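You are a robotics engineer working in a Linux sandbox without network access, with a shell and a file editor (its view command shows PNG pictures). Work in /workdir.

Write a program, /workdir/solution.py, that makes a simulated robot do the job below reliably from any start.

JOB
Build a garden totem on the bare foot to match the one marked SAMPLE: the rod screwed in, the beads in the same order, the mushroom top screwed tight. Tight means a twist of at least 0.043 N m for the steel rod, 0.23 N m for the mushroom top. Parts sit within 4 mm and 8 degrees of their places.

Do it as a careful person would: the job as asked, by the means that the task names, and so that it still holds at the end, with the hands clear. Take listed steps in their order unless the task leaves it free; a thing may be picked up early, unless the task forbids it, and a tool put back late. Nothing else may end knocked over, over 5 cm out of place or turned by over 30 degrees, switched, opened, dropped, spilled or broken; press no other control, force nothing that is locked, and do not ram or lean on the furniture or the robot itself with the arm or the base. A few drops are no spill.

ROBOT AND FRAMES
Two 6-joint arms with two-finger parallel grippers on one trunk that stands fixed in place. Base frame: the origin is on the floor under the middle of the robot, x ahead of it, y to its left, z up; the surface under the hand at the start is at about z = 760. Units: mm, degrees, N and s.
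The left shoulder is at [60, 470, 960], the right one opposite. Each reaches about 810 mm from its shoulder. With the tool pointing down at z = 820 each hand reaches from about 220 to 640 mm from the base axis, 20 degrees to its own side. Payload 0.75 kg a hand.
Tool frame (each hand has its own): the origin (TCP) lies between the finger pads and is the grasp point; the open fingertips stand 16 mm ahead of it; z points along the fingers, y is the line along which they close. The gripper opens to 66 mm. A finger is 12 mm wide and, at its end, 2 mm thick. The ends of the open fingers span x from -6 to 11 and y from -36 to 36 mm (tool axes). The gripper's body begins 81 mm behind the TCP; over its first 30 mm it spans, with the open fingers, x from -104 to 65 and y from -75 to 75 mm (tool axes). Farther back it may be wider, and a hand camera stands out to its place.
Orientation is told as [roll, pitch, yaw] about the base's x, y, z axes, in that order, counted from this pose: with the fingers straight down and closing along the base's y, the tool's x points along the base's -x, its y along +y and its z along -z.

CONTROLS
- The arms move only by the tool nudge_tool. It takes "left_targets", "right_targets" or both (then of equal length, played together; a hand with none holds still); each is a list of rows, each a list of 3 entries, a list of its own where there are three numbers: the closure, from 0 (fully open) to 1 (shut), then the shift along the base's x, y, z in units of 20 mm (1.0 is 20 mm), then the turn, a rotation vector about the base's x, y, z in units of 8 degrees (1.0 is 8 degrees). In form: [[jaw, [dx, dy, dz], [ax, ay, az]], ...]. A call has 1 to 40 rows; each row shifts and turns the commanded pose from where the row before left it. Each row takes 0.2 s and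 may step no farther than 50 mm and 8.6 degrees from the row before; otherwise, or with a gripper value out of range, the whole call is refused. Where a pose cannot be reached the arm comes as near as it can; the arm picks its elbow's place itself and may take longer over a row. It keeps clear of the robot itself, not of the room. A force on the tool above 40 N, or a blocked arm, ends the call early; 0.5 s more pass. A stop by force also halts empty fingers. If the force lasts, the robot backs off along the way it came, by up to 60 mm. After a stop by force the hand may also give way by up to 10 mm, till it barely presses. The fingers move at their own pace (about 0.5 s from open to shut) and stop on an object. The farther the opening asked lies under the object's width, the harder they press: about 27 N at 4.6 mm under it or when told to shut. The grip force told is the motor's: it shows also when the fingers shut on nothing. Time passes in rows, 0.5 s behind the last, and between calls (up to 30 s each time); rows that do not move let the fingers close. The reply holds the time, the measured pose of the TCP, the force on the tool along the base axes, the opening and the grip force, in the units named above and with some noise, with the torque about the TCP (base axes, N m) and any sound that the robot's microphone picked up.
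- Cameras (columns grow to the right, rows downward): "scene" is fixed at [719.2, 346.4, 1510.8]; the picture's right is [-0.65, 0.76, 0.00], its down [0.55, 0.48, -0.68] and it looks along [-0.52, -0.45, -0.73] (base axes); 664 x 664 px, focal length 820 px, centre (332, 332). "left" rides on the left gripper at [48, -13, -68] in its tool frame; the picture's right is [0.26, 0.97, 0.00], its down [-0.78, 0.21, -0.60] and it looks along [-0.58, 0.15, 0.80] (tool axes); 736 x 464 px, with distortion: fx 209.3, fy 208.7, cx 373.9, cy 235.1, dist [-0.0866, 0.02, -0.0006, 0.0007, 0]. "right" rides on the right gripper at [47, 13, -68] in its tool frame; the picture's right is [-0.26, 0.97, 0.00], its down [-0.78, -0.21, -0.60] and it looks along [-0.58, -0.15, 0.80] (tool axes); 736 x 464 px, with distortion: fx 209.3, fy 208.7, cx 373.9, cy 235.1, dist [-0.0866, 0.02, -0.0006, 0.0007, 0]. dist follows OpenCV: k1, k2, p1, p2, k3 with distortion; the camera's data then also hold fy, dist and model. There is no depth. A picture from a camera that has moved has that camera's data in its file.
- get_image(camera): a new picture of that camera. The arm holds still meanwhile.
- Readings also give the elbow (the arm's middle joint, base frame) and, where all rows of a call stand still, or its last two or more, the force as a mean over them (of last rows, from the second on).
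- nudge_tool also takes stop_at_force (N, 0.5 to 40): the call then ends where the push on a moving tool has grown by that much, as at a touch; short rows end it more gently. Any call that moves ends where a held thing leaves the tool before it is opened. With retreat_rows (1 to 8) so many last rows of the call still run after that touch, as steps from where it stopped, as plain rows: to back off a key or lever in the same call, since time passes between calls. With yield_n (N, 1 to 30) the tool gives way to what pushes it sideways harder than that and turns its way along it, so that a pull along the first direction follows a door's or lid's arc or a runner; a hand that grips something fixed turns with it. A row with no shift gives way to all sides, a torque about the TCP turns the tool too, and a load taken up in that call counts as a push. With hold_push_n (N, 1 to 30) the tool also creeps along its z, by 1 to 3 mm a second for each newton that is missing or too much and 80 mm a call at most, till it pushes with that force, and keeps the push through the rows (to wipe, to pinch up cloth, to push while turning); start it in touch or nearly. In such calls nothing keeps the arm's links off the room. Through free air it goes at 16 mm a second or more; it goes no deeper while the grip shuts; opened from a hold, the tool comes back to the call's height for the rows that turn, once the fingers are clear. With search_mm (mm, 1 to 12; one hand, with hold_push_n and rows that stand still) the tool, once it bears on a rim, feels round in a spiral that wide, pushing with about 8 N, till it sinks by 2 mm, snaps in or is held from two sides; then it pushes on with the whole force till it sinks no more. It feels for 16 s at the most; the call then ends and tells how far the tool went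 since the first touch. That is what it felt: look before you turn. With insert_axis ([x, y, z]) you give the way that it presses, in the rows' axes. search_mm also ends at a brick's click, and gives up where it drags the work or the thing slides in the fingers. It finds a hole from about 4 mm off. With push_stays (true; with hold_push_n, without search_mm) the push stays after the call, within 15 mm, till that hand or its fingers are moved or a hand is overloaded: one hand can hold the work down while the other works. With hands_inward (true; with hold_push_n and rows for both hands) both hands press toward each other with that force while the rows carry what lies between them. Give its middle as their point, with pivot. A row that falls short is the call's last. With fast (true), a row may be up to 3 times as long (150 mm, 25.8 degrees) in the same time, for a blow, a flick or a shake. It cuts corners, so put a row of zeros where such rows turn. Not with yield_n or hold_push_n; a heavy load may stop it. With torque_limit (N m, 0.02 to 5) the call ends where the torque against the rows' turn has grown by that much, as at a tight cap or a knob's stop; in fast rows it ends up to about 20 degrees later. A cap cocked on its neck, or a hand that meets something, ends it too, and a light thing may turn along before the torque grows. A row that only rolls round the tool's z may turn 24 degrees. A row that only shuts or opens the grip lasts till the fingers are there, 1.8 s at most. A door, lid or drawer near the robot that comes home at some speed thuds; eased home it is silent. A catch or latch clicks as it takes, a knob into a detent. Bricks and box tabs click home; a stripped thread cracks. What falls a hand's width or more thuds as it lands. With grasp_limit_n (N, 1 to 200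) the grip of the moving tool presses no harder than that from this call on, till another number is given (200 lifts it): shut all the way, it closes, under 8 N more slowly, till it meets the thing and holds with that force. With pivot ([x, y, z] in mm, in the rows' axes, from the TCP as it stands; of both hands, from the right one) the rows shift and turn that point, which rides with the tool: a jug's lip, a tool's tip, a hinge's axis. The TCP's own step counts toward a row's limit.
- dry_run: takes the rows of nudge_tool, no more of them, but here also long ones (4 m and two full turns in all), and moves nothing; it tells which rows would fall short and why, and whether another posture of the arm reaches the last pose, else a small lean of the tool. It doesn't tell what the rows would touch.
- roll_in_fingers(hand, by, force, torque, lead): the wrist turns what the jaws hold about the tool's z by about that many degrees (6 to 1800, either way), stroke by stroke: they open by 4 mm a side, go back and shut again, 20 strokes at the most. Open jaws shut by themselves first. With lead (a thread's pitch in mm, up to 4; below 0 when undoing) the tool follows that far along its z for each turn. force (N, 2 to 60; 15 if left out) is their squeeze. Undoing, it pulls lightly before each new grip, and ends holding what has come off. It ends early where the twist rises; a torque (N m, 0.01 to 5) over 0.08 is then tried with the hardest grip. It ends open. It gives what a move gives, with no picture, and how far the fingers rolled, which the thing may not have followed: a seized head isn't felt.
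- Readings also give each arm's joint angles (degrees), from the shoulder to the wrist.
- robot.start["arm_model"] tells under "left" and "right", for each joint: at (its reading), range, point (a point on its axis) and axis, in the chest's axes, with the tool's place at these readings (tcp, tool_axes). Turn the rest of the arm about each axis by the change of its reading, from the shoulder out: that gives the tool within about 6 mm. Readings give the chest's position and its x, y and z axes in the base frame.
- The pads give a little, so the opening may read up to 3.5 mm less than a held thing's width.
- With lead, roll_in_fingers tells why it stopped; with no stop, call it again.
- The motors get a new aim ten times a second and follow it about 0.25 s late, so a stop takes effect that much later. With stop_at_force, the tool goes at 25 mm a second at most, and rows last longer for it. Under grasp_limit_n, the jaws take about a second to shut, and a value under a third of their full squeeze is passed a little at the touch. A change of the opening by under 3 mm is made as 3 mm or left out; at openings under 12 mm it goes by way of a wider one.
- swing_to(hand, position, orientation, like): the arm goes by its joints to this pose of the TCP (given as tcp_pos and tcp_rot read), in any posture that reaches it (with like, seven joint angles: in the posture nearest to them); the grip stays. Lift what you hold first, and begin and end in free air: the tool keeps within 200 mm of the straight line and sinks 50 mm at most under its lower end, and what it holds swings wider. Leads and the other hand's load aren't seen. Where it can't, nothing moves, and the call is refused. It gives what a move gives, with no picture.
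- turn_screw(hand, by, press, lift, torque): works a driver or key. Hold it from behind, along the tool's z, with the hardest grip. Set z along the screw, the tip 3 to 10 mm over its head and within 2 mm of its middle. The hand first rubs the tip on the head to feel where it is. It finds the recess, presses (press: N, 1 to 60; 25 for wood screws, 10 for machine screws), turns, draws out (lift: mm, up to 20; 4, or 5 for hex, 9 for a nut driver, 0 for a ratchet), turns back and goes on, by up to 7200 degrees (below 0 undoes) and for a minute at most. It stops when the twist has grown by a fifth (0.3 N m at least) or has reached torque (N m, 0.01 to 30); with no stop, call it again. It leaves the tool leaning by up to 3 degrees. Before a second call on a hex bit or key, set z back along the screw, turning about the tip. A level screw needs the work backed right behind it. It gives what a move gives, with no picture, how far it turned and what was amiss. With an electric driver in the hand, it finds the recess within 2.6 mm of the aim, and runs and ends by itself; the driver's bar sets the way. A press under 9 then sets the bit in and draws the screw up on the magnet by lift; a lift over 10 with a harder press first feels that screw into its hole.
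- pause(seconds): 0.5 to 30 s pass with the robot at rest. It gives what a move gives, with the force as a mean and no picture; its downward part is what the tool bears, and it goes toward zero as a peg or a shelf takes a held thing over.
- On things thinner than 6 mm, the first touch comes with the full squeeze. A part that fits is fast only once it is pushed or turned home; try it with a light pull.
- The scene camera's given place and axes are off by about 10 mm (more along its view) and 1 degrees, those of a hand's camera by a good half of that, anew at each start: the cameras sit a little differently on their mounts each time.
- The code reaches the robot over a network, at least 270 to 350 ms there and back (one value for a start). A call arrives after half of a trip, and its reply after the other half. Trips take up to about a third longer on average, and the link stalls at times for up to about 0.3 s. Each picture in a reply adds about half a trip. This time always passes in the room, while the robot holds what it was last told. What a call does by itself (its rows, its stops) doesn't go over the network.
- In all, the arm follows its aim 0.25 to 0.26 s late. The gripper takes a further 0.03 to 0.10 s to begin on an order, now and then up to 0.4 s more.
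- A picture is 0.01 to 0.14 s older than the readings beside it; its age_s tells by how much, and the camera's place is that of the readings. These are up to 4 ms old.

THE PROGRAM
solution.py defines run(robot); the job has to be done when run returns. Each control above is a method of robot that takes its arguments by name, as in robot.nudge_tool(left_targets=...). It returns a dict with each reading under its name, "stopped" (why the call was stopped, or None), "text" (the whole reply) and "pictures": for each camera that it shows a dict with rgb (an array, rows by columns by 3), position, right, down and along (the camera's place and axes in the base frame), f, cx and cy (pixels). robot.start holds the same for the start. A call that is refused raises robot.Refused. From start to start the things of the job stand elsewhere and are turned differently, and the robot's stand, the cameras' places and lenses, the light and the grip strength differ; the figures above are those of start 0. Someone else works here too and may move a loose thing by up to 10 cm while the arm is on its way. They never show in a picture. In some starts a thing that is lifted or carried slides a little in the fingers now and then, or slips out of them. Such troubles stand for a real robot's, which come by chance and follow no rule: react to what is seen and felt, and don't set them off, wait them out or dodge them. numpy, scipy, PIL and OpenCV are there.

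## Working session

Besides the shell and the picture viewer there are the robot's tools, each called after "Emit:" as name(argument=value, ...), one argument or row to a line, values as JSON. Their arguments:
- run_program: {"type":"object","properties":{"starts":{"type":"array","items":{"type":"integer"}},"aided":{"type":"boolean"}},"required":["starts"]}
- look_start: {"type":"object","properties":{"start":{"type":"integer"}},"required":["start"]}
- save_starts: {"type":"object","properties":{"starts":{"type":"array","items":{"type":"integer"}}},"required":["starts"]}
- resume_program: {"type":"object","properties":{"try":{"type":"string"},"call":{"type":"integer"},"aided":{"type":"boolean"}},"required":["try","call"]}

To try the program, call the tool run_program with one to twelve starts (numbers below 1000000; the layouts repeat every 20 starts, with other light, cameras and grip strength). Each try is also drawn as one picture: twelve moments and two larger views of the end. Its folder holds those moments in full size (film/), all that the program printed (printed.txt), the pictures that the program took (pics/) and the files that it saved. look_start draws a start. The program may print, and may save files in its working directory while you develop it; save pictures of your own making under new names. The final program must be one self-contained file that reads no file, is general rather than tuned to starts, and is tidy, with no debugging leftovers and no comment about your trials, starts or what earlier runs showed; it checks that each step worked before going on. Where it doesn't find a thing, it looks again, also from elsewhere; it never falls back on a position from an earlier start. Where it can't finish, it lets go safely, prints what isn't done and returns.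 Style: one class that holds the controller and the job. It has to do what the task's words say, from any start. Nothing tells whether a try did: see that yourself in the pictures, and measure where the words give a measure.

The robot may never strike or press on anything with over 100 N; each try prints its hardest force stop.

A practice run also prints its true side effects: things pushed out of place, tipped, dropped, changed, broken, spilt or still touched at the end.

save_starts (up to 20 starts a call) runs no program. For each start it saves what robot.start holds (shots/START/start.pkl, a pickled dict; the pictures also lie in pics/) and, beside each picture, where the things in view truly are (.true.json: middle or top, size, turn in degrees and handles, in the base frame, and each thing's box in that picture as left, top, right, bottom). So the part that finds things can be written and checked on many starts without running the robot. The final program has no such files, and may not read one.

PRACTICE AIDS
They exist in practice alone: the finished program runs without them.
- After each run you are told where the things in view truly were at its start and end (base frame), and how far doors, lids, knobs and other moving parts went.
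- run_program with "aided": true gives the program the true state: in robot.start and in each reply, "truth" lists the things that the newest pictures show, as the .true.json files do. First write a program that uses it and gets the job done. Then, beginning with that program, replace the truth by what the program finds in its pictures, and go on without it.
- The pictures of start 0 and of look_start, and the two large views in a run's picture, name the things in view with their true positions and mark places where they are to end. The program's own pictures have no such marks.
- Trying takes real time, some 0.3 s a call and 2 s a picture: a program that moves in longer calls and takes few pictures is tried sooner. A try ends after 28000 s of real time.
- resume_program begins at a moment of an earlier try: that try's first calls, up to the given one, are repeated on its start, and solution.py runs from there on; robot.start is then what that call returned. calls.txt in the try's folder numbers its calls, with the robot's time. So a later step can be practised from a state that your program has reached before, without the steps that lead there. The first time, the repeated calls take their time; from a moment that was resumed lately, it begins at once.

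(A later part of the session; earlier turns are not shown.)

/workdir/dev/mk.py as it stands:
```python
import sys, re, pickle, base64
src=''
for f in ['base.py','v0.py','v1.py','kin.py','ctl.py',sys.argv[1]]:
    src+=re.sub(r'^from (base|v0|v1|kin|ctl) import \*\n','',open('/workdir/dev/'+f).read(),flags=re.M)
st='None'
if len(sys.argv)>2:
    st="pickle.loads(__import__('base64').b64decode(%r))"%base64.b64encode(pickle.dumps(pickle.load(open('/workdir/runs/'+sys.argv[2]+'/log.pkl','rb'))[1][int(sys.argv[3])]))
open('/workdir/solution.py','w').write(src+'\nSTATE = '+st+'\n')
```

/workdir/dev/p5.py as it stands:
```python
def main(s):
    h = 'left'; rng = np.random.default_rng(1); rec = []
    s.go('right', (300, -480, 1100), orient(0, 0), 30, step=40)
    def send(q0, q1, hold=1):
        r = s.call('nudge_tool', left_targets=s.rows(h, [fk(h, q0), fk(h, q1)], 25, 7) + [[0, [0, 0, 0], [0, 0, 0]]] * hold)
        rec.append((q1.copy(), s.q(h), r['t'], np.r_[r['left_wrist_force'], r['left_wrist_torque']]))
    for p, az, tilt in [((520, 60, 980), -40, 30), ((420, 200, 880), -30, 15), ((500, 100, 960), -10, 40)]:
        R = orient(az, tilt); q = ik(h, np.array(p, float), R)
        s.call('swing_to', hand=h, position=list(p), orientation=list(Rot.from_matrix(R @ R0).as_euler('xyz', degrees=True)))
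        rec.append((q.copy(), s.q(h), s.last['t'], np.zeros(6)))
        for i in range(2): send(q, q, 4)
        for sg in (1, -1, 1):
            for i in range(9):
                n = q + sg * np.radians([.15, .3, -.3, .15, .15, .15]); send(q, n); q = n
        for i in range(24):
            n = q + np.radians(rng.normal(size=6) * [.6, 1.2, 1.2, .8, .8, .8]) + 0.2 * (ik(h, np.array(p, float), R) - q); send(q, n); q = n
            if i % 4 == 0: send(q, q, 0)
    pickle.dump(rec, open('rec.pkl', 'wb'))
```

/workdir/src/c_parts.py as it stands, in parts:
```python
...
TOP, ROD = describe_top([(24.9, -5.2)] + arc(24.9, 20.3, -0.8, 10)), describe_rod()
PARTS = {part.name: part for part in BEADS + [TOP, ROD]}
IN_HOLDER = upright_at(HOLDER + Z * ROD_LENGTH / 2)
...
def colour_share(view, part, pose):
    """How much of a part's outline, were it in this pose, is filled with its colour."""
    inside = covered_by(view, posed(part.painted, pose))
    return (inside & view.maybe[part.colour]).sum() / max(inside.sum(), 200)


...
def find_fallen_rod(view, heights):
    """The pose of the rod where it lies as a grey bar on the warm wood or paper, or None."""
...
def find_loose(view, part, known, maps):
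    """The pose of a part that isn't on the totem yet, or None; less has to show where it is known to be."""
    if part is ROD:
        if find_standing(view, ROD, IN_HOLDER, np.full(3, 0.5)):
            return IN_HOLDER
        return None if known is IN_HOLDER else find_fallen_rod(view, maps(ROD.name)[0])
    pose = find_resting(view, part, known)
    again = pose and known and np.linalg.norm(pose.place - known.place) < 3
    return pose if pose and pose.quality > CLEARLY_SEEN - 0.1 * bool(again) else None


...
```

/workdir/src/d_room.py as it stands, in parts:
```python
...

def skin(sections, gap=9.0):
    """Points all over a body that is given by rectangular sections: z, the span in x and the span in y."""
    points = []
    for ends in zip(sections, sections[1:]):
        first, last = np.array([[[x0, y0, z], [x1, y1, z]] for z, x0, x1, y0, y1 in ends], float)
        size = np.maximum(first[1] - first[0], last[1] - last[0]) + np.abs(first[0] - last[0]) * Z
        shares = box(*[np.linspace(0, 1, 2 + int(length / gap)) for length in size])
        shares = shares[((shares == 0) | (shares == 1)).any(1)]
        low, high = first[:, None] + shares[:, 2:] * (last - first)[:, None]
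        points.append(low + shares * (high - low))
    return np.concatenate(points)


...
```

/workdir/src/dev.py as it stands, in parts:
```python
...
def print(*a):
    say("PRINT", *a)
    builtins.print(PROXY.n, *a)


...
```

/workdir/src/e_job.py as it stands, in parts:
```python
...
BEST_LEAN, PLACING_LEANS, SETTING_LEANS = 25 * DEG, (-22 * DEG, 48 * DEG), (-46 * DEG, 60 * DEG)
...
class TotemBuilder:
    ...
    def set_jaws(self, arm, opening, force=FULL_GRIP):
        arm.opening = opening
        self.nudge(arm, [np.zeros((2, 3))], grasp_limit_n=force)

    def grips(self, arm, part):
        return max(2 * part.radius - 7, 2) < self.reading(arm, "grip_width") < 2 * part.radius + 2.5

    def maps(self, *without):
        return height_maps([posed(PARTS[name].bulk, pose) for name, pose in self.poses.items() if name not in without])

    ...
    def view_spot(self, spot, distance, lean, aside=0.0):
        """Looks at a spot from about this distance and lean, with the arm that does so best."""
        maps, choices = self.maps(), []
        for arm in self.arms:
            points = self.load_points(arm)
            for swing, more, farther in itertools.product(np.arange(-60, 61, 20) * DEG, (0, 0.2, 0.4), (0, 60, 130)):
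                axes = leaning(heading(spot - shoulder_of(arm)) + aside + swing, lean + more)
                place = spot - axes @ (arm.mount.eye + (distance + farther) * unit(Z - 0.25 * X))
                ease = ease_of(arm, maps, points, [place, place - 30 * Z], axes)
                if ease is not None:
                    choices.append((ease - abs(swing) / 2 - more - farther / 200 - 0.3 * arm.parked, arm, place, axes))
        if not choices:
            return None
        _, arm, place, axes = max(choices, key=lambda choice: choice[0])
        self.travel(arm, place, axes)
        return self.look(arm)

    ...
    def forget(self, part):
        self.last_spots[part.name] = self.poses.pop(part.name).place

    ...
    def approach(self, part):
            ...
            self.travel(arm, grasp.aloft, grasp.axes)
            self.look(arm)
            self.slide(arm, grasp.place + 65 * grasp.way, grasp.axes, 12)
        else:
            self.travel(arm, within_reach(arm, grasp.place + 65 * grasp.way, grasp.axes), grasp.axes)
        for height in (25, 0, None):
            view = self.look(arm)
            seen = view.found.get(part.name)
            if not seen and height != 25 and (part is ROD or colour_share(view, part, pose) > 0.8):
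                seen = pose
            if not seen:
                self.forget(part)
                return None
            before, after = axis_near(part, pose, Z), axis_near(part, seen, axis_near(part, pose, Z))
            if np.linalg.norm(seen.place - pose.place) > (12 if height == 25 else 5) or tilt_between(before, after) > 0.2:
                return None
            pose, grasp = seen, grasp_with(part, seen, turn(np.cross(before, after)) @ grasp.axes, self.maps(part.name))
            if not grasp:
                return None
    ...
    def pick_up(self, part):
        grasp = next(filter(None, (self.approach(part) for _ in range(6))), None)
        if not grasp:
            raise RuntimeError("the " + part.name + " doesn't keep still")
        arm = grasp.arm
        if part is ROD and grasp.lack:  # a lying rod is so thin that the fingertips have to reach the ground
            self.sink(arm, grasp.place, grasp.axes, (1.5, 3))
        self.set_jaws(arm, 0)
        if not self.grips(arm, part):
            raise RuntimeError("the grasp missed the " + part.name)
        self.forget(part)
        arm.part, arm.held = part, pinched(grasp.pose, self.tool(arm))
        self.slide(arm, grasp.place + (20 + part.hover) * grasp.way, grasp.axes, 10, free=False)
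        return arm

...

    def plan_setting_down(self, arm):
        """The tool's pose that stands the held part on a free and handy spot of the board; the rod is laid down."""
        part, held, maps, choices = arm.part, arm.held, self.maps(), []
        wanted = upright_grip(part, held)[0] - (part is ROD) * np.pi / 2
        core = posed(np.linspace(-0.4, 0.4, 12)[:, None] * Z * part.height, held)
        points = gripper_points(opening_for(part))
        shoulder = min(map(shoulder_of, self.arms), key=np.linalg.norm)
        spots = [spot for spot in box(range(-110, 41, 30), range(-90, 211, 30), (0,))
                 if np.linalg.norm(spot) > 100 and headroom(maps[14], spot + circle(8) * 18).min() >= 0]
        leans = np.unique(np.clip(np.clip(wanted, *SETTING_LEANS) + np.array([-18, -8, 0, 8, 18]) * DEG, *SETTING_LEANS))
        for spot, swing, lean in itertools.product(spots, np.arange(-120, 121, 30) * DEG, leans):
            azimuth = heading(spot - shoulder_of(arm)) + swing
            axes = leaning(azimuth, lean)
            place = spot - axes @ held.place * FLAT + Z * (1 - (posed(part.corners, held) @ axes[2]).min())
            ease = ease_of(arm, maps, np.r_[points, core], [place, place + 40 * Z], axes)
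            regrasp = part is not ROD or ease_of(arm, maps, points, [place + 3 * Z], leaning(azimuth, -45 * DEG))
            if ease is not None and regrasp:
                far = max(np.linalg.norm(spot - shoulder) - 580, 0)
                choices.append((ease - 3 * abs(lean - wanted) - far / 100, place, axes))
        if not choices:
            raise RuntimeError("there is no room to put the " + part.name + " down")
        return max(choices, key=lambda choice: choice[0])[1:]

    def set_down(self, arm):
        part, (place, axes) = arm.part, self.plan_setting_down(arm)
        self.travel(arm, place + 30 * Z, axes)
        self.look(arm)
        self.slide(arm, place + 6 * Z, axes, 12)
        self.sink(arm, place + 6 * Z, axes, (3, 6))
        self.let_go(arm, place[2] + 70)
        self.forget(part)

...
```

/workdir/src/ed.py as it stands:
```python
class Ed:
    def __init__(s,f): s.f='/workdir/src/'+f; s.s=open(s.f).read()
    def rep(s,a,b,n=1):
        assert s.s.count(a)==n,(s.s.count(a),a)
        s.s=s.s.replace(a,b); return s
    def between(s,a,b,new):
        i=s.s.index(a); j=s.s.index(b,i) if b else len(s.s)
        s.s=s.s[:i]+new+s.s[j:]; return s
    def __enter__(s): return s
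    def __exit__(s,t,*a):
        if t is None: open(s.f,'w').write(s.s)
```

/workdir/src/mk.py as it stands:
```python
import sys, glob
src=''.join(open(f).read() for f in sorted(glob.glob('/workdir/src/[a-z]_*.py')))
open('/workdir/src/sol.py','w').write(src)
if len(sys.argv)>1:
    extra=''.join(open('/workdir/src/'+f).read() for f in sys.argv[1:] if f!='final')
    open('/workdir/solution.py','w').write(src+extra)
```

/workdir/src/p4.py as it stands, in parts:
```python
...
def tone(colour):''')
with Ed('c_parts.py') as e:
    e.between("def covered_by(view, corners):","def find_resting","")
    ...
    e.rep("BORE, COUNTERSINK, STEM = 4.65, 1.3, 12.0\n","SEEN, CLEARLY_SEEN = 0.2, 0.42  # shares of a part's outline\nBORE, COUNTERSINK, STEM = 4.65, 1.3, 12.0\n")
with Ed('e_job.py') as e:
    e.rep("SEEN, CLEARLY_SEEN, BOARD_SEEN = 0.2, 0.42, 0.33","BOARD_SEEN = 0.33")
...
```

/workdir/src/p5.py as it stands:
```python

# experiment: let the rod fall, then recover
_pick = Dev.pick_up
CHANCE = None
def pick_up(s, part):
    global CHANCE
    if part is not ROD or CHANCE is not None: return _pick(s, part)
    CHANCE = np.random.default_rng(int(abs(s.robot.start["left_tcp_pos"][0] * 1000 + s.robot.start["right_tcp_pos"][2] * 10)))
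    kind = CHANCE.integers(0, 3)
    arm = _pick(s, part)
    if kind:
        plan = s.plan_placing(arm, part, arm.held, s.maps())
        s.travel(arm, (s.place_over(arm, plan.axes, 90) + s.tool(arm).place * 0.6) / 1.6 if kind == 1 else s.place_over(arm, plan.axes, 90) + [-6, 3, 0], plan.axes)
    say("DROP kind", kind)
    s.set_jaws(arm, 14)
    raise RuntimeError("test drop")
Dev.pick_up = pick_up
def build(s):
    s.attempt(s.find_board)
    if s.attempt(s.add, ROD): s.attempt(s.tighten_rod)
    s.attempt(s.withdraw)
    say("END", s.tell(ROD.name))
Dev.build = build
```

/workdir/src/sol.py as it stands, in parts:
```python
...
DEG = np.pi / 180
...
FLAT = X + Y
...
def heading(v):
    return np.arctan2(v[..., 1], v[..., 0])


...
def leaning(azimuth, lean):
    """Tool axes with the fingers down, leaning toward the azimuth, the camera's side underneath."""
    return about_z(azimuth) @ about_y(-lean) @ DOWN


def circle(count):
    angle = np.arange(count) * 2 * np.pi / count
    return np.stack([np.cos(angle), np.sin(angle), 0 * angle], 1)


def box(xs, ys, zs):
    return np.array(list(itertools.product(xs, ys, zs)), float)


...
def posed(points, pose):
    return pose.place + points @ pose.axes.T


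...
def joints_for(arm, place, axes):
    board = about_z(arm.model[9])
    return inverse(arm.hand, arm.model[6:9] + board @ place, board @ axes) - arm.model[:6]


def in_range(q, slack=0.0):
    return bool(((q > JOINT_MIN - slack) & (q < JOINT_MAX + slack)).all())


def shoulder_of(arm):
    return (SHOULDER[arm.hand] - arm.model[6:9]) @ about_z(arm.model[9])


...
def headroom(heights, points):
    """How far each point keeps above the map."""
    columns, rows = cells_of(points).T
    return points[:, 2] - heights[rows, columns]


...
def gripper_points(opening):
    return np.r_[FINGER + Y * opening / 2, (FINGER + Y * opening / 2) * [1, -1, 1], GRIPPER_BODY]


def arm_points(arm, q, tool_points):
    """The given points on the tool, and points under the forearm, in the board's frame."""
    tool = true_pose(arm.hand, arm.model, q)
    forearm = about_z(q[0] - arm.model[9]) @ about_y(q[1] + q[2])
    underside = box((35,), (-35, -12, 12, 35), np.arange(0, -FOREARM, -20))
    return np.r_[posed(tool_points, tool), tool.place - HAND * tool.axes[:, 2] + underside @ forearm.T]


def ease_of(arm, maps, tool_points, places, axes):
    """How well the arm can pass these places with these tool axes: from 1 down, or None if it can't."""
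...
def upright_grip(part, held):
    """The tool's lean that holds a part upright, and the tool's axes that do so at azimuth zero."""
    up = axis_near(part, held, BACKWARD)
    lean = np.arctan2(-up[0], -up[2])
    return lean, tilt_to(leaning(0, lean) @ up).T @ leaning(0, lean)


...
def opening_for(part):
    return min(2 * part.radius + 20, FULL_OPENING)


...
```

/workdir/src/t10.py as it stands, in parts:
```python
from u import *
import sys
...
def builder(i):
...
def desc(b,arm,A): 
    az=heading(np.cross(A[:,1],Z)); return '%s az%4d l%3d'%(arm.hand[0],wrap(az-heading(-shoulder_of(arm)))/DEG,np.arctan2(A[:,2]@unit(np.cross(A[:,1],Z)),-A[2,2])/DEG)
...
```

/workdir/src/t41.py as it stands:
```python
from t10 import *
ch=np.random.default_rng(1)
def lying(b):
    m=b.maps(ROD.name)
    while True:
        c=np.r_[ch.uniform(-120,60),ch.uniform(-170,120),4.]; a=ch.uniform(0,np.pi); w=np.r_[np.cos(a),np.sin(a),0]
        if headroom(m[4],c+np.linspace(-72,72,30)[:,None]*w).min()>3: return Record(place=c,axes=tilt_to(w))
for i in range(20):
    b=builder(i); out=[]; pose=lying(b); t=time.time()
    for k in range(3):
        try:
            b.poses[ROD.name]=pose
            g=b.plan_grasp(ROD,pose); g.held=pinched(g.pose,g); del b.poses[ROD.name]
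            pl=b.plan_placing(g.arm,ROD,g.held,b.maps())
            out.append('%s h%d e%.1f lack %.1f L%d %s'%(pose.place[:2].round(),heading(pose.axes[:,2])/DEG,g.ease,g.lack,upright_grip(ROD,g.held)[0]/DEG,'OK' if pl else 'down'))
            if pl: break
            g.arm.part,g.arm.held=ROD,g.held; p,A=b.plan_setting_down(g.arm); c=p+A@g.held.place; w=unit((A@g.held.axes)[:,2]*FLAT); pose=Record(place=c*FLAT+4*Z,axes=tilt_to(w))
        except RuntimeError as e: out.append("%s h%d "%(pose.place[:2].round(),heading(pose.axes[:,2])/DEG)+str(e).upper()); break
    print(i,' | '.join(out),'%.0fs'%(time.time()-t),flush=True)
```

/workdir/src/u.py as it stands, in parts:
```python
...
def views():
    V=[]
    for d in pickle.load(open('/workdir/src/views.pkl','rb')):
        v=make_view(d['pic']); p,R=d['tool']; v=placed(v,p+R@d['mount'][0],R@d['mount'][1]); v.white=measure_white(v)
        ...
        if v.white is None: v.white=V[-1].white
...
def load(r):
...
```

```bash
cd /workdir/src; cat > /tmp/e1.py <<'EOF'
import sys; sys.path.insert(0,'/workdir/src')
from ed import Ed
with Ed('c_parts.py') as e:
    e.rep('''        return None if known is IN_HOLDER else find_fallen_rod(view, maps(ROD.name)[0])''',
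          '''        return None if known else find_fallen_rod(view, maps(ROD.name)[0])''')
with Ed('e_job.py') as e:
    e.rep('''            if not seen and height != 25 and (part is ROD or colour_share(view, part, pose) > 0.8):
                seen = pose
''','''            if not seen and part is ROD and (height != 25 or pose is not IN_HOLDER):  # too long to show from near by
                seen = pose
            if not seen and height != 25 and colour_share(view, part, pose) > 0.8:
                seen = pose
''')
    e.rep('''        self.set_jaws(arm, 0)
        if not self.grips(arm, part):
            raise RuntimeError("the grasp missed the " + part.name)
        self.forget(part)
''','''        self.set_jaws(arm, 0)
        self.forget(part)
        if not self.grips(arm, part):
            raise RuntimeError("the grasp missed the " + part.name)
''')
    e.rep('''            regrasp = part is not ROD or ease_of(arm, maps, points, [place + 3 * Z], leaning(azimuth, -45 * DEG))
            if ease is not None and regrasp:
                far = max(np.linalg.norm(spot - shoulder) - 580, 0)
                choices.append((ease - 3 * abs(lean - wanted) - far / 100, place, axes))
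''','''            if ease is not None:
                far = max(np.linalg.norm(spot - shoulder) - 580, 0)
                stuck = part is ROD and not ease_of(arm, maps, points, [place + 3 * Z], leaning(azimuth, -45 * DEG))
                choices.append((ease - 3 * abs(lean - wanted) - far / 100 - 2 * stuck, place, axes))
''')
EOF
python3 /tmp/e1.py; python3 mk.py
cat > t45.py <<'EOF'
from t10 import *
V,S=pickle.load(open('/workdir/runs/031_start7/views.pkl','rb'))
n=max(S); st=pickle.loads(S[n]); print(n)
b=builder(7); b.arms=[Record(**a) for a in st['arms']]
for a in b.arms: a.part=a.part and PARTS[a.part]
b.poses=st['poses']; print({k:v.place.round() for k,v in b.poses.items()})
arm=[a for a in b.arms if a.part][0]; print(arm.hand,arm.held.place,arm.held.axes[:,2],upright_grip(ROD,arm.held)[0]/DEG)
p,A=b.plan_setting_down(arm); print(p,desc(b,arm,A),p+A@arm.held.place,(A@arm.held.axes)[:,2])
EOF
sed -i 's/^from u import \*/from u import */' t45.py; python3 t45.py; python3 t41.py
```

```text
42
{'blue bead': array([-123., -115.,   15.]), 'yellow bead': array([ 30., 105.,   8.]), 'green bead': array([-109.,   -3.,   18.]), 'pink bead': array([ 24., 290.,  -3.]), 'purple bead': array([-126.,  104.,   13.]), 'mushroom top': array([-50.,  95.,  19.])}
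right [-21.26  -0.    -2.22] [ 0.86 -0.    0.5 ] 59.710050545440595
0 [-116.   25.] h165 THE STEEL ROD CAN'T BE REACHED 0s
1 [-76.  53.] h38 e-0.2 lack 8.9 L60 down | [-80. 150.] h146 e0.6 lack 7.9 L45 OK 1s
2 [-90. -61.] h57 e0.6 lack 8.8 L75 down | [-110.  180.] h-42 e1.0 lack 7.9 L47 OK 1s
3 [-119.  -94.] h75 THE STEEL ROD CAN'T BE REACHED 0s
4 [-63. -79.] h103 THE STEEL ROD CAN'T BE REACHED 0s
5 [-84. 117.] h136 e0.2 lack 8.2 L60 down | [-110.  180.] h136 e1.0 lack 8.2 L60 down | [-110.  180.] h136 e1.0 lack 8.2 L60 down 2s
6 [-31. 112.] h51 e-1.1 lack 8.7 L90 down | [-80.  90.] h56 e0.5 lack 9.0 L47 OK 1s
7 [ 60. -94.] h152 THE STEEL ROD CAN'T BE REACHED 0s
8 [ -17. -124.] h171 e0.4 lack 8.2 L90 down | [-80. -90.] h-100 e0.2 lack 8.3 L47 OK 1s
9 [50. 66.] h176 e0.1 lack 8.4 L47 OK 0s
10 [-68. 105.] h173 e0.5 lack 7.1 L40 OK 0s
11 [-81. -77.] h97 e0.1 lack 7.1 L45 OK 0s
12 [-103. -109.] h178 e0.6 lack 7.0 L40 OK 0s
13 [11. 82.] h8 e-0.0 lack 8.9 L60 down | [-110.  210.] h-51 e0.5 lack 8.7 L45 OK 1s
14 [-73. -56.] h95 e0.1 lack 8.6 L45 OK 0s
15 [-92. -90.] h75 e0.8 lack 8.2 L75 down | [-110.   30.] h-54 e0.7 lack 7.8 L59 down | [-110.  210.] h-39 e1.0 lack 7.9 L59 down 2s
16 [-90.  96.] h28 e0.7 lack 8.3 L60 down | [-110.  150.] h142 e1.0 lack 8.4 L60 down | [-110.  150.] h142 e1.0 lack 8.4 L60 down 2s
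17 [-20.  99.] h0 e0.5 lack 7.1 L45 OK 0s
18 [  9. 110.] h137 e0.3 lack 8.7 L74 down | [-110.   60.] h-150 e0.7 lack 7.3 L45 OK 1s
19 [-116.  -86.] h140 e0.3 lack 8.6 L40 OK 0sTraceback (most recent call last):
  File "/workdir/src/t45.py", line 8, in <module>
    p,A=b.plan_setting_down(arm); print(p,desc(b,arm,A),p+A@arm.held.place,(A@arm.held.axes)[:,2])
        ~~~~~~~~~~~~~~~~~~~^^^^^
  File "/workdir/src/sol.py", line 1507, in plan_setting_down
    raise RuntimeError("there is no room to put the " + part.name + " down")
RuntimeError: there is no room to put the steel rod down
```

```bash
cd /workdir/src; cat > /tmp/e2.py <<'EOF'
import sys; sys.path.insert(0,'/workdir/src')
from ed import Ed
with Ed('e_job.py') as e:
    e.rep('''        points = gripper_points(opening_for(part))
        shoulder = min(''','''        points = gripper_points(opening_for(part))
        ends = np.r_[posed(part.corners, held), points[points[:, 2] > 15] + Z]
        shoulder = min(''')
    e.rep('''Z * (1 - (posed(part.corners, held) @ axes[2]).min())''','''Z * (1 - (ends @ axes[2]).min())''')
    e.rep('''[place + 3 * Z], leaning(azimuth, -45 * DEG))''','''[place + 3 * Z, place + 140 * Z], leaning(azimuth, -47 * DEG))''')
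EOF
python3 /tmp/e2.py; python3 mk.py; python3 t45.py; python3 t41.py
```

```text
42
{'blue bead': array([-123., -115.,   15.]), 'yellow bead': array([ 30., 105.,   8.]), 'green bead': array([-109.,   -3.,   18.]), 'pink bead': array([ 24., 290.,  -3.]), 'purple bead': array([-126.,  104.,   13.]), 'mushroom top': array([-50.,  95.,  19.])}
right [-21.26  -0.    -2.22] [ 0.86 -0.    0.5 ] 59.710050545440595
0 [-116.   25.] h165 THE STEEL ROD CAN'T BE REACHED 0s
1 [-76.  53.] h38 e-0.2 lack 8.9 L60 down | [-110.  180.] h148 e1.0 lack 8.3 L60 down | [-110.  180.] h148 e1.0 lack 8.3 L60 down 2s
2 [-90. -61.] h57 e0.6 lack 8.8 L75 down | [-110.  180.] h-42 e1.0 lack 7.9 L47 OK 1s
3 [-119.  -94.] h75 THE STEEL ROD CAN'T BE REACHED 0s
4 [-63. -79.] h103 THE STEEL ROD CAN'T BE REACHED 0s
5 [-84. 117.] h136 e0.2 lack 8.2 L60 down | [-110.  180.] h106 e0.7 lack 8.7 L45 OK 1s
6 [-31. 112.] h51 e-1.1 lack 8.7 L90 down | [-80.  90.] h26 e0.5 lack 7.6 L47 OK 1s
7 [ 60. -94.] h152 THE STEEL ROD CAN'T BE REACHED 0s
8 [ -17. -124.] h171 e0.4 lack 8.2 L90 down | [-80. -90.] h-10 e-0.1 lack 8.8 L47 OK 1s
9 [50. 66.] h176 e0.1 lack 8.4 L47 OK 0s
10 [-68. 105.] h173 e0.5 lack 7.1 L40 OK 0s
11 [-81. -77.] h97 e0.1 lack 7.1 L45 OK 0s
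12 [-103. -109.] h178 e0.6 lack 7.0 L40 OK 0s
13 [11. 82.] h8 e-0.0 lack 8.9 L60 down | [-110.  210.] h-51 e0.5 lack 8.7 L45 OK 1s
14 [-73. -56.] h95 e0.1 lack 8.6 L45 OK 0s
15 [-92. -90.] h75 e0.8 lack 8.2 L75 down | [-110.   30.] h-174 e0.2 lack 7.9 L40 OK 0s
16 [-90.  96.] h28 e0.7 lack 8.3 L60 down | [-110.  210.] h119 e0.7 lack 7.1 L45 OK 1s
17 [-20.  99.] h0 e0.5 lack 7.1 L45 OK 0s
18 [  9. 110.] h137 e0.3 lack 8.7 L74 down | [-110.   60.] h-150 e0.7 lack 7.3 L45 OK 1s
19 [-116.  -86.] h140 e0.3 lack 8.6 L40 OK 0sTraceback (most recent call last):
  File "/workdir/src/t45.py", line 8, in <module>
    p,A=b.plan_setting_down(arm); print(p,desc(b,arm,A),p+A@arm.held.place,(A@arm.held.axes)[:,2])
        ~~~~~~~~~~~~~~~~~~~^^^^^
  File "/workdir/src/sol.py", line 1508, in plan_setting_down
    raise RuntimeError("there is no room to put the " + part.name + " down")
RuntimeError: there is no room to put the steel rod down
```

```bash
cd /workdir/src; cat >> t45.py <<'EOF'
EOF
python3 - <<'EOF'
import re
s=open('t45.py').read()
s=s[:s.index('p,A=')]+'''
maps=b.maps(); part=ROD; held=arm.held
spots = [spot for spot in box(range(-110, 41, 30), range(-90, 211, 30), (0,))
                 if np.linalg.norm(spot) > 100 and headroom(maps[14], spot + circle(8) * 18).min() >= 0]
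print(len(spots),[s[:2].tolist() for s in spots], shoulder_of(arm))
points=gripper_points(28); core = posed(np.linspace(-0.4, 0.4, 12)[:, None] * Z * part.height, held)
ends = np.r_[posed(part.corners, held), points[points[:, 2] > 15] + Z]
from collections import Counter
c=Counter()
for spot, swing, lean in itertools.product(spots, np.arange(-120, 121, 30) * DEG, np.array([-46,-38,-30,-22,-12])*DEG):
    az=heading(spot - shoulder_of(arm)) + swing; axes=leaning(az,lean)
    place = spot - axes @ held.place * FLAT + Z * (1 - (ends @ axes[2]).min())
    qs=[joints_for(arm,p,axes) for p in (place,place+40*Z)]
    if not all(in_range(q) for q in qs): c['range']+=1; continue
    h=headroom(maps[-2],arm_points(arm,qs[0],np.r_[points,core])); c['ok' if h.min()>=1.5 else 'hit %d'%h.argmin()]+=1
print(c,len(points))
'''
open('t45.py','w').write(s)
EOF
python3 t45.py
```

```text
42
{'blue bead': array([-123., -115.,   15.]), 'yellow bead': array([ 30., 105.,   8.]), 'green bead': array([-109.,   -3.,   18.]), 'pink bead': array([ 24., 290.,  -3.]), 'purple bead': array([-126.,  104.,   13.]), 'mushroom top': array([-50.,  95.,  19.])}
right [-21.26  -0.    -2.22] [ 0.86 -0.    0.5 ] 59.710050545440595
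14 [[-110.0, 180.0], [-110.0, 210.0], [-80.0, 150.0], [-80.0, 180.0], [-80.0, 210.0], [-50.0, 180.0], [-50.0, 210.0], [-20.0, 150.0], [-20.0, 180.0], [-20.0, 210.0], [10.0, 180.0], [10.0, 210.0], [40.0, 180.0], [40.0, 210.0]] [-467.78 -523.32  189.3 ]
Counter({'range': 630}) 2194
```

```bash
cd /workdir/src; cat > /tmp/e3.py <<'EOF'
import sys; sys.path.insert(0,'/workdir/src')
from ed import Ed
with Ed('e_job.py') as e:
    e.between('''    def plan_setting_down(self, arm):''','''    def set_down(self, arm):''','''    def plan_setting_down(self, arm):
        """The tool's pose that stands the held part on a free and handy spot of the board; the rod is laid down."""
        part, held, maps, choices = arm.part, arm.held, self.maps(), []
        wanted = upright_grip(part, held)[0] - (part is ROD) * np.pi / 2
        leans = np.clip(wanted, *SETTING_LEANS) + np.array([-18, -8, 0, 8, 18]) * DEG
        leans = np.unique(np.clip(leans, *SETTING_LEANS))
        points = gripper_points(opening_for(part))
        core = posed(np.linspace(-0.4, 0.4, 12)[:, None] * Z * part.height, held)
        ends = np.r_[posed(part.corners, held), points[points[:, 2] > 15] + Z]
        shoulder = min(map(shoulder_of, self.arms), key=np.linalg.norm)
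        for spots in free_spots(maps, part.radius):
            for spot, swing, lean in itertools.product(spots, np.arange(-120, 121, 30) * DEG, leans):
                azimuth = heading(spot - shoulder_of(arm)) + swing
                axes = leaning(azimuth, lean)
                place = spot - axes @ held.place * FLAT + Z * (1 - (ends @ axes[2]).min())
                ease = ease_of(arm, maps, np.r_[points, core], [place, place + 40 * Z], axes)
                if ease is None:
                    continue
                if part is ROD and not ease_of(arm, maps, points, [place, place + 140 * Z], leaning(azimuth, -47 * DEG)):
                    ease -= 2  # it couldn't be taken up from there in a way that stands it upright
                far = max(np.linalg.norm(spot - shoulder) - 580, 0)
                choices.append((ease - 3 * abs(lean - wanted) - far / 100, place, axes))
            if choices:
                return max(choices, key=lambda choice: choice[0])[1:]
        raise RuntimeError("there is no room to put the " + part.name + " down")

''')
    e.rep("[place, place + 140 * Z], leaning(azimuth, -47 * DEG))","[place + 3 * Z, place + 140 * Z], leaning(azimuth, -47 * DEG))")
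with Ed('d_room.py') as e:
    e.rep('''def skin(sections''','''def free_spots(maps, radius):
    """Two lists of spots on the board: those with room all round, and all that a part of this radius fits on."""
    spots = box(range(-110, 41, 30), range(-210, 211, 30), (0,))
    free = [spot for spot in spots if headroom(maps[4], spot + circle(8) * radius).min() >= 0]
    return [spot for spot in free if np.linalg.norm(spot) > 100 and spot[1] > -100
            and headroom(maps[14], spot + circle(8) * 18).min() >= 0], free


def skin(sections''')
EOF
python3 /tmp/e3.py; python3 mk.py
python3 - <<'EOF'
s=open('t45.py').read()
s=s[:s.index('maps=b.maps()')]+'''
t=time.time(); p,A=b.plan_setting_down(arm); print(p,desc(b,arm,A),p+A@arm.held.place,(A@arm.held.axes)[:,2],time.time()-t)
'''
open('t45.py','w').write(s)
EOF
python3 t45.py; python3 t41.py | cut -c1-170; python3 t10.py
```

```text
42
{'blue bead': array([-123., -115.,   15.]), 'yellow bead': array([ 30., 105.,   8.]), 'green bead': array([-109.,   -3.,   18.]), 'pink bead': array([ 24., 290.,  -3.]), 'purple bead': array([-126.,  104.,   13.]), 'mushroom top': array([-50.,  95.,  19.])}
right [-21.26  -0.    -2.22] [ 0.86 -0.    0.5 ] 59.710050545440595
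[ -96.52 -194.05   16.69] r az  85 l-30 [-110.   -180.      7.88] [ 0.69 -0.72  0.  ] 0.5154449939727783
0 [-116.   25.] h165 THE STEEL ROD CAN'T BE REACHED 0s
1 [-76.  53.] h38 e-0.2 lack 8.9 L60 down | [-110.  180.] h148 e1.0 lack 8.3 L60 down | [-110.  180.] h148 e1.0 lack 8.3 L60 down 2s
2 [-90. -61.] h57 e0.6 lack 8.8 L75 down | [-110.  180.] h-42 e1.0 lack 7.9 L47 OK 1s
3 [-119.  -94.] h75 THE STEEL ROD CAN'T BE REACHED 0s
4 [-63. -79.] h103 THE STEEL ROD CAN'T BE REACHED 0s
5 [-84. 117.] h136 e0.2 lack 8.2 L60 down | [-110.  180.] h106 e0.7 lack 8.7 L45 OK 1s
6 [-31. 112.] h51 e-1.1 lack 8.7 L90 down | [-80.  90.] h26 e0.5 lack 7.6 L47 OK 1s
7 [ 60. -94.] h152 THE STEEL ROD CAN'T BE REACHED 0s
8 [ -17. -124.] h171 e0.4 lack 8.2 L90 down | [-80. -90.] h-10 e-0.1 lack 8.8 L47 OK 1s
9 [50. 66.] h176 e0.1 lack 8.4 L47 OK 0s
10 [-68. 105.] h173 e0.5 lack 7.1 L40 OK 0s
11 [-81. -77.] h97 e0.1 lack 7.1 L45 OK 0s
12 [-103. -109.] h178 e0.6 lack 7.0 L40 OK 0s
13 [11. 82.] h8 e-0.0 lack 8.9 L60 down | [-110.  210.] h-51 e0.5 lack 8.7 L45 OK 1s
14 [-73. -56.] h95 e0.1 lack 8.6 L45 OK 0s
15 [-92. -90.] h75 e0.8 lack 8.2 L75 down | [-110.   30.] h-174 e0.2 lack 7.9 L40 OK 0s
16 [-90.  96.] h28 e0.7 lack 8.3 L60 down | [-110.  210.] h119 e0.7 lack 7.1 L45 OK 1s
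17 [-20.  99.] h0 e0.5 lack 7.1 L45 OK 0s
18 [  9. 110.] h137 e0.3 lack 8.7 L74 down | [-110.   60.] h-150 e0.7 lack 7.3 L45 OK 1s
19 [-116.  -86.] h140 e0.3 lack 8.6 L40 OK 0s
16 st 1.0: l az  -7 l 32>az   0 l 32 | [l az  55 l 29 112] | bl 0.6: r az-148 l 40>az   0 l 39 | ye -2.6: r az -47 l 40>az   0 l 39 | gr 1.0: l az -12 l 25>az   0 l 25 | pi 0.8: l az  22 l 25>az   0 l 25 | pu 0.7: l az  42 l 25>az   0 l 25 | mu 1.0: l az  12 l 25>az   0 l 25 | [l az  55 l 38 112] 6s
2 st 0.7: r az -46 l 32>az   0 l 32 | [l az 119 l  0 239] | bl 0.9: r az   8 l 32>az   0 l 32 | ye 1.0: l az  -5 l  0>az   0 l  0 | gr 1.0: l az -20 l 25>az   0 l 25 | pi 1.0: l az  24 l  0>az   0 l  0 | pu 0.0: l az  19 l 10>az   0 l  9 | mu 1.0: l az  39 l  0>az   0 l  0 | [l az 119 l  0 239] 6s
15 st 1.0: l az  -5 l 32>az   0 l 32 | [l az 119 l  0 239] | bl 0.9: l az -82 l 12>az   0 l 25 | ye 0.9: l az  -5 l 18>az   0 l 17 | gr -0.3: l az  27 l 25>az   0 l 25 | pi 1.0: l az  24 l 10>az   0 l  9 | pu 0.9: l az -45 l 10>az   0 l  9 | mu 1.0: l az -10 l 18>az   0 l 17 | [l az 119 l  0 239] 9s
```

```bash
cd /workdir/src; sed -i 's/kind = CHANCE.integers(0, 3)/kind = CHANCE.integers(0, 3) or 1/' p5.py; python3 mk.py dev.py p5.py
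```

```text
(no output)
```

Emit:
run_program(
  starts=[4,7,12,1,3,5],
  aided=true,
)

```text
start 4: the program ran to its end; ended at 445 s after 192 calls; force stops 0; side effects: none; picture: runs/032_start4/film.png
truly, at the start (base frame, mm): blue bead middle [380.0, -115.0, 785.0], turned -90.0 degrees; yellow bead middle [547.0, 184.0, 778.0], turned -47.0 degrees; green bead middle [317.0, 58.0, 780.0], turned 138.0 degrees; pink bead middle [384.0, 275.0, 768.0], turned -115.0 degrees; purple bead middle [374.0, -44.0, 783.0], turned 72.0 degrees; steel rod middle [465.0, -85.0, 842.0], turned -90.0 degrees; mushroom top middle [396.0, 98.0, 790.0], turned -19.0 degrees; sample totem middle [507.0, -185.0, 866.0], turned -90.0 degrees; totem board middle [445.0, 0.0, 780.0], turned -90.0 degrees; bare totem foot middle [475.0, 0.0, 785.0], turned -90.0 degrees
truly, at the end (base frame, mm): blue bead middle [380.0, -115.0, 785.0], turned -90.0 degrees; yellow bead middle [547.0, 184.0, 778.0], turned -47.0 degrees; green bead middle [317.0, 58.0, 780.0], turned 138.0 degrees; pink bead middle [384.0, 275.0, 768.0], turned -115.0 degrees; purple bead middle [374.0, -44.0, 783.0], turned 72.0 degrees; steel rod middle [641.0, -12.0, 764.0], turned 13.0 degrees; mushroom top middle [396.0, 98.0, 790.0], turned -19.0 degrees
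24 Trouble: test drop
58 Trouble: the grasp missed the steel rod
81 Trouble: stopped in row 5 (right hand): the held thing left the tool; the commanded pose is now the measured one
117 Trouble: stopped in row 9 (right hand): the held thing left the tool; the commanded pose is now the measured one
155 Trouble: the steel rod isn't found
191 Trouble: the steel rod isn't found

start 7: the program ran to its end; ended at 73 s after 42 calls; force stops 0; side effects: none; picture: runs/032_start7/film.png
truly, at the start (base frame, mm): blue bead middle [402.0, -65.0, 785.0], turned -94.0 degrees; yellow bead middle [555.0, 155.0, 778.0], turned -90.0 degrees; green bead middle [416.0, 46.0, 788.0], turned -88.0 degrees; pink bead middle [550.0, 341.0, 768.0], turned 26.0 degrees; purple bead middle [399.0, 156.0, 783.0], turned -176.0 degrees; steel rod middle [515.0, -35.0, 842.0], turned -90.0 degrees; mushroom top middle [475.0, 146.0, 790.0], turned -84.0 degrees; sample totem middle [557.0, -135.0, 866.0], turned -90.0 degrees; totem board middle [495.0, 50.0, 780.0], turned -90.0 degrees; bare totem foot middle [525.0, 50.0, 785.0], turned -90.0 degrees
truly, at the end (base frame, mm): blue bead middle [402.0, -65.0, 785.0], turned -94.0 degrees; yellow bead middle [555.0, 155.0, 778.0], turned -90.0 degrees; green bead middle [416.0, 46.0, 788.0], turned -88.0 degrees; pink bead middle [550.0, 341.0, 768.0], turned 26.0 degrees; purple bead middle [399.0, 156.0, 783.0], turned -176.0 degrees; steel rod middle [583.0, -43.0, 774.0], turned -128.0 degrees; mushroom top middle [475.0, 146.0, 790.0], turned -84.0 degrees
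21 Trouble: test drop
25 Trouble: the steel rod can't be reached
29 Trouble: the steel rod can't be reached
33 Trouble: the steel rod can't be reached
37 Trouble: the steel rod can't be reached
41 Trouble: the steel rod can't be reached

start 12: the program ran to its end; ended at 187 s after 87 calls; force stops 0; side effects: none; picture: runs/032_start12/film.png
truly, at the start (base frame, mm): blue bead middle [323.0, 215.0, 782.0], turned 130.0 degrees; yellow bead middle [344.0, 96.0, 778.0], turned 158.0 degrees; green bead middle [351.0, -105.0, 788.0], turned -94.0 degrees; pink bead middle [558.0, 347.0, 774.0], turned -3.0 degrees; purple bead middle [430.0, -81.0, 783.0], turned -153.0 degrees; steel rod middle [465.0, 15.0, 842.0], turned -90.0 degrees; mushroom top middle [518.0, 209.0, 790.0], turned 74.0 degrees; sample totem middle [507.0, -85.0, 866.0], turned -90.0 degrees; totem board middle [445.0, 100.0, 780.0], turned -90.0 degrees; bare totem foot middle [475.0, 100.0, 785.0], turned -90.0 degrees
truly, at the end (base frame, mm): blue bead middle [323.0, 215.0, 782.0], turned 130.0 degrees; yellow bead middle [337.0, 94.0, 778.0], turned 152.0 degrees; green bead middle [351.0, -105.0, 788.0], turned -94.0 degrees; pink bead middle [559.0, 347.0, 774.0], turned -3.0 degrees; purple bead middle [430.0, -81.0, 783.0], turned -153.0 degrees; steel rod middle [404.0, 80.0, 792.0], turned 112.0 degrees; mushroom top middle [518.0, 209.0, 790.0], turned 74.0 degrees
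21 Trouble: test drop
46 Trouble: the fingers missed the steel rod
54 Trouble: the steel rod doesn't show on the totem
62 Trouble: the steel rod doesn't show on the totem
70 Trouble: the steel rod doesn't show on the totem
78 Trouble: the steel rod doesn't show on the totem
86 Trouble: the steel rod doesn't show on the totem

start 1: the program ran to its end; ended at 581 s after 283 calls; force stops 0; side effects: none; picture: runs/032_start1/film.png
truly, at the start (base frame, mm): blue bead middle [348.0, 12.0, 785.0], turned 70.0 degrees; yellow bead middle [464.0, 265.0, 778.0], turned 45.0 degrees; green bead middle [318.0, -141.0, 780.0], turned 175.0 degrees; pink bead middle [526.0, 380.0, 768.0], turned -165.0 degrees; purple bead middle [312.0, 212.0, 777.0], turned 86.0 degrees; steel rod middle [465.0, 15.0, 842.0], turned -90.0 degrees; mushroom top middle [383.0, 100.0, 790.0], turned -101.0 degrees; sample totem middle [507.0, -85.0, 866.0], turned -90.0 degrees; bare totem foot middle [475.0, 100.0, 785.0], turned -90.0 degrees; totem board middle [445.0, 100.0, 780.0], turned -90.0 degrees
truly, at the end (base frame, mm): blue bead middle [348.0, 12.0, 785.0], turned 70.0 degrees; yellow bead middle [464.0, 265.0, 778.0], turned 45.0 degrees; green bead middle [318.0, -141.0, 780.0], turned 175.0 degrees; pink bead middle [526.0, 380.0, 768.0], turned -165.0 degrees; purple bead middle [312.0, 212.0, 777.0], turned 86.0 degrees; steel rod middle [487.0, 104.0, 860.0], turned 38.0 degrees; mushroom top middle [383.0, 100.0, 790.0], turned -101.0 degrees
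22 Trouble: test drop
146 Trouble: the steel rod doesn't show on the totem
180 Trouble: the steel rod isn't found
214 Trouble: the steel rod isn't found
248 Trouble: the steel rod isn't found
282 Trouble: the steel rod isn't found

start 3: the program ran to its end; ended at 477 s after 192 calls; force stops 0; side effects: none; picture: runs/032_start3/film.png
truly, at the start (base frame, mm): blue bead middle [265.0, -36.0, 780.0], turned 18.0 degrees; yellow bead middle [497.0, 324.0, 768.0], turned -156.0 degrees; green bead middle [460.0, -55.0, 788.0], turned 160.0 degrees; pink bead middle [349.0, 273.0, 778.0], turned -24.0 degrees; purple bead middle [380.0, 132.0, 783.0], turned -90.0 degrees; steel rod middle [415.0, -35.0, 842.0], turned -90.0 degrees; mushroom top middle [379.0, 194.0, 790.0], turned -93.0 degrees; sample totem middle [457.0, -135.0, 866.0], turned -90.0 degrees; bare totem foot middle [425.0, 50.0, 785.0], turned -90.0 degrees; totem board middle [395.0, 50.0, 780.0], turned -90.0 degrees
truly, at the end (base frame, mm): blue bead middle [265.0, -36.0, 780.0], turned 18.0 degrees; yellow bead middle [497.0, 324.0, 768.0], turned -156.0 degrees; green bead middle [460.0, -55.0, 788.0], turned 160.0 degrees; pink bead middle [349.0, 273.0, 778.0], turned -24.0 degrees; purple bead middle [380.0, 132.0, 783.0], turned -90.0 degrees; steel rod middle [438.0, -51.0, 821.0], turned -58.0 degrees; mushroom top middle [379.0, 194.0, 790.0], turned -93.0 degrees
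21 Trouble: test drop
55 Trouble: the steel rod isn't found
89 Trouble: the steel rod isn't found
123 Trouble: the steel rod isn't found
157 Trouble: the steel rod isn't found
191 Trouble: the steel rod isn't found

start 5: the program ran to its end; ended at 389 s after 198 calls; force stops 0; side effects: none; picture: runs/032_start5/film.png
truly, at the start (base frame, mm): blue bead middle [314.0, -138.0, 780.0], turned -167.0 degrees; yellow bead middle [549.0, 191.0, 778.0], turned -170.0 degrees; green bead middle [420.0, -188.0, 788.0], turned -76.0 degrees; pink bead middle [417.0, 248.0, 774.0], turned -22.0 degrees; purple bead middle [346.0, 105.0, 783.0], turned 134.0 degrees; steel rod middle [465.0, -85.0, 842.0], turned -90.0 degrees; mushroom top middle [365.0, -43.0, 790.0], turned -147.0 degrees; bare totem foot middle [475.0, 0.0, 785.0], turned -90.0 degrees; totem board middle [445.0, 0.0, 780.0], turned -90.0 degrees; sample totem middle [507.0, -185.0, 866.0], turned -90.0 degrees; phone middle [709.0, 233.0, 765.0], turned -126.0 degrees
truly, at the end (base frame, mm): blue bead middle [314.0, -138.0, 780.0], turned -167.0 degrees; yellow bead middle [549.0, 191.0, 778.0], turned -170.0 degrees; green bead middle [420.0, -188.0, 788.0], turned -76.0 degrees; pink bead middle [417.0, 248.0, 774.0], turned -22.0 degrees; purple bead middle [346.0, 105.0, 783.0], turned 134.0 degrees; steel rod middle [462.0, -2.0, 860.0], turned -144.0 degrees; mushroom top middle [365.0, -43.0, 790.0], turned -147.0 degrees
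truly, parts that move: phone side button slides from 0 (shut) to 1 (open) mm: -0 at the start, -0 to -0 on the way, -0 at the end
21 Trouble: test drop
147 Trouble: the fingers missed the steel rod
165 Trouble: the fingers missed the steel rod
173 Trouble: the steel rod doesn't show on the totem
181 Trouble: the steel rod doesn't show on the totem
189 Trouble: the steel rod doesn't show on the totem
197 Trouble: the steel rod doesn't show on the totem
```

```bash
cd /workdir; for s in 12 5 ; do echo "=== $s"; sed -n '/DROP/,$p' runs/032_start$s/log.txt | grep -v "  look \|view_spot\|recover" | cut -c1-200 | awk '/stroke/{c++; if(c>3)next}1' | head -42; done
```

```text
=== 12
  20    39 DROP kind 2
  21    40    # ['heard: thud']
  21    40 PRINT Trouble: test drop
  25    45   height_on_totem view steel rod -> 5.65 | true [ -6.   4. 102.] t0 y-82
  25    45 == STEP tighten_rod
  27    49   height_on_totem view steel rod -> 5.81 | true [ -6.   4. 102.] t0 y-82
  27    49   spare_thread steel rod -> 5.81 | true [ -6.   4. 102.] t0 y-82
  36    71   begin_strokes plan(left 239) steel rod 147.81 -> None | true [ -6.   4. 102.] t0 y-82
  42    83   stroke h147.8 f200 False Tz 0.02 turn 166 [-71. -20.  22.] t105 y112 foot [ 0.  0. 15.] t0 y-90 Fz [-2.1  1.8  2.9]
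  46    88 PRINT Trouble: the fingers missed the steel rod
  50    97   height_on_totem view steel rod -> None | true [-71. -20.  22.] t105 y112
  52   102   height_on_totem view steel rod -> None | true [-71. -20.  22.] t105 y112
  54   108   height_on_totem view steel rod -> None | true [-71. -20.  22.] t105 y112
  54   108   spare_thread steel rod RAISED the steel rod doesn't show on the totem
  54   108 PRINT Trouble: the steel rod doesn't show on the totem
  58   116   height_on_totem view steel rod -> None | true [-71. -20.  22.] t105 y112
  60   120   height_on_totem view steel rod -> None | true [-71. -20.  22.] t105 y112
  62   127   height_on_totem view steel rod -> None | true [-71. -20.  22.] t105 y112
  62   127   spare_thread steel rod RAISED the steel rod doesn't show on the totem
  62   127 PRINT Trouble: the steel rod doesn't show on the totem
  66   134   height_on_totem view steel rod -> None | true [-71. -20.  22.] t105 y112
  68   139   height_on_totem view steel rod -> None | true [-71. -20.  22.] t105 y112
  70   145   height_on_totem view steel rod -> None | true [-71. -20.  22.] t105 y112
  70   145   spare_thread steel rod RAISED the steel rod doesn't show on the totem
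  70   145 PRINT Trouble: the steel rod doesn't show on the totem
  74   153   height_on_totem view steel rod -> None | true [-71. -20.  22.] t105 y112
  76   157   height_on_totem view steel rod -> None | true [-71. -20.  22.] t105 y112
  78   164   height_on_totem view steel rod -> None | true [-71. -20.  22.] t105 y112
  78   164   spare_thread steel rod RAISED the steel rod doesn't show on the totem
  78   164 PRINT Trouble: the steel rod doesn't show on the totem
  82   171   height_on_totem view steel rod -> None | true [-71. -20.  22.] t105 y112
  84   175   height_on_totem view steel rod -> None | true [-71. -20.  22.] t105 y112
  86   182   height_on_totem view steel rod -> None | true [-71. -20.  22.] t105 y112
  86   182   spare_thread steel rod RAISED the steel rod doesn't show on the totem
  86   182 PRINT Trouble: the steel rod doesn't show on the totem
  86   182 == STEP withdraw
  87   187 END [-71. -20.  22.] t105 y112
  87   187 END ('blue bead', '[-152.  115.   12.] t21 y130') ('yellow bead', '[-138.   -6.    8.] t0 y152') ('green bead', '[-124. -205.   18.] t0 y-94') ('pink bead', '[ 84. 247.   4.] t19 y-3') ('pu
=== 5
  20    38 DROP kind 1
  21    40 PRINT Trouble: test drop
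  25    45   height_on_totem view steel rod -> None | true [  52. -101.    4.] t90 y-138
  25    45   grasp steel rod right pose pose([  54.8 -106.3    4. ] z[-0.67, 0.74, 0.0]) true [  52. -101.    4.] t90 y-138 q [ 45.8  67.1  34.  -29.8  81.9 -82.2] lean 59 lack 7.8 ease -0.1
  38    71   approach steel rod -> pose([  67.3 -120.2   16.9] z[0.34, -0.37, -0.87]) | true [  52. -101.    4.] t90 y-138
  40    74      sink -0.2/-4 1.2/-3
  42    79   pick_up steel rod -> right | true [  48. -108.  114.] t90 y-138
  44    84      held steel rod est [-113.1   29.3   44.5] t81 true [-118.   29.   44.] t82 y-85 foot [ 0.  0. 15.] t0 y-90 w 6.6
  47    89      sink 0.8/-4 2.5/-4
  49    92   let_go right 98.46 -> None 
  49    92   set_down right -> None 
  51    99   grasp steel rod right pose pose([-114.8   32.5    5.6] z[-1.0, 0.05, -0.07]) true [-114.   32.    6.] t86 y-88 q [ 71.6  57.1  64.3 -56.6  60.9 -76.9] lean 45 lack 4.0 ease 0.5
  59   115   approach steel rod -> pose([-97.5  32.   14.3] z[0.75, -0.06, -0.65]) | true [-114.   32.    6.] t86 y-88
  61   118      sink -0.0/1 0.7/7
  63   122   pick_up steel rod -> right | true [-114.   36.  118.] t86 y-88
  65   128      held steel rod est [  1.2  -1.6 192.1] t0 true [  2.  -2. 192.] t179 y62 foot [ 0.  0. 15.] t0 y-90 w 6.6
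  91   162      sink -1.9/0 -2.5/1 -1.6/1 -2.8/2 -0.2/1 -0.2/2 0.5/1 -1.9/2 -3.0/0 -1.0/1 -3.4/2 -2.2/1 -0.3/2 1.3/3 -1.9/2 2.2/2 -0.6/2 -0.3/2 -1.1/1 -0.1/3 0.4/1 -0.1/2 -1.6/2 0.4/3 2.0/5 4.1/4
  92   162      held steel rod est [ -3.4  11.3 102.7] t0 true [ -2.  11. 102.] t179 y62 foot [ 0.  0. 15.] t0 y-90 w 6.6
  93   164      length felt [ 0.5 -0.   0.5]
  95   166      held steel rod est [  1.1  -3.1 103.8] t0 true [  2.  -3. 104.] t179 y62 foot [ 0.  0. 15.] t0 y-90 w 6.6
 103   176      sink -1.7/1 -1.5/2 -0.2/2 -1.7/3 -1.7/2
 104   176      held steel rod est [ 0.  -1.2 94.3] t0 true [ 1. -1. 95.] t179 y62 foot [ 0.  0. 15.] t0 y-90 w 6.6
 104   176   touch got 7.7 end [-0.2 -1.2 22.3] true [ 1. -1. 95.] t179 y62 foot [ 0.  0. 15.] t0 y-90
 106   182   let_go right 206.00 -> None 
 107   182   height_on_totem view steel rod -> -2.45 | true [ 0. -1. 90.] t180 y62
 107   182 == STEP tighten_rod
 110   187   height_on_totem view steel rod -> -1.17 | true [ 0. -1. 90.] t180 y62
 110   187   spare_thread steel rod -> 0.00 | true [ 0. -1. 90.] t180 y62
 120   214   begin_strokes plan(left 112) steel rod 142.00 -> None | true [ 0. -1. 90.] t180 y62
 124   224   stroke h142.0 f200 False Tz 0.09 turn 114 [-1.  0. 90.] t180 y-52 foot [ 0.  0. 15.] t0 y-90 Fz [-12.5   9.3  -0.4]
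 128   235   stroke h142.0 f200 False Tz 0.14 turn 111 [-1.  0. 90.] t180 y-163 foot [ 0.  0. 15.] t0 y-90 Fz [-12.6  10.    0. ]
 147   276 PRINT Trouble: the fingers missed the steel rod
 151   283   height_on_totem view steel rod -> None | true [-2. 12. 90.] t169 y-145
 153   287   height_on_totem view steel rod -> None | true [-2. 12. 90.] t169 y-145
 155   293   height_on_totem view steel rod -> 5.94 | true [-2. 12. 90.] t169 y-145
 155   293   spare_thread steel rod -> 5.94 | true [-2. 12. 90.] t169 y-145
 165   315 PRINT Trouble: the fingers missed the steel rod
 169   323   height_on_totem view steel rod -> None | true [-13.  -2.  90.] t169 y-144
 171   327   height_on_totem view steel rod -> None | true [-13.  -2.  90.] t169 y-144
 173   333   height_on_totem view steel rod -> None | true [-13.  -2.  90.] t169 y-144
 173   333   spare_thread steel rod RAISED the steel rod doesn't show on the totem
 173   333 PRINT Trouble: the steel rod doesn't show on the totem
```

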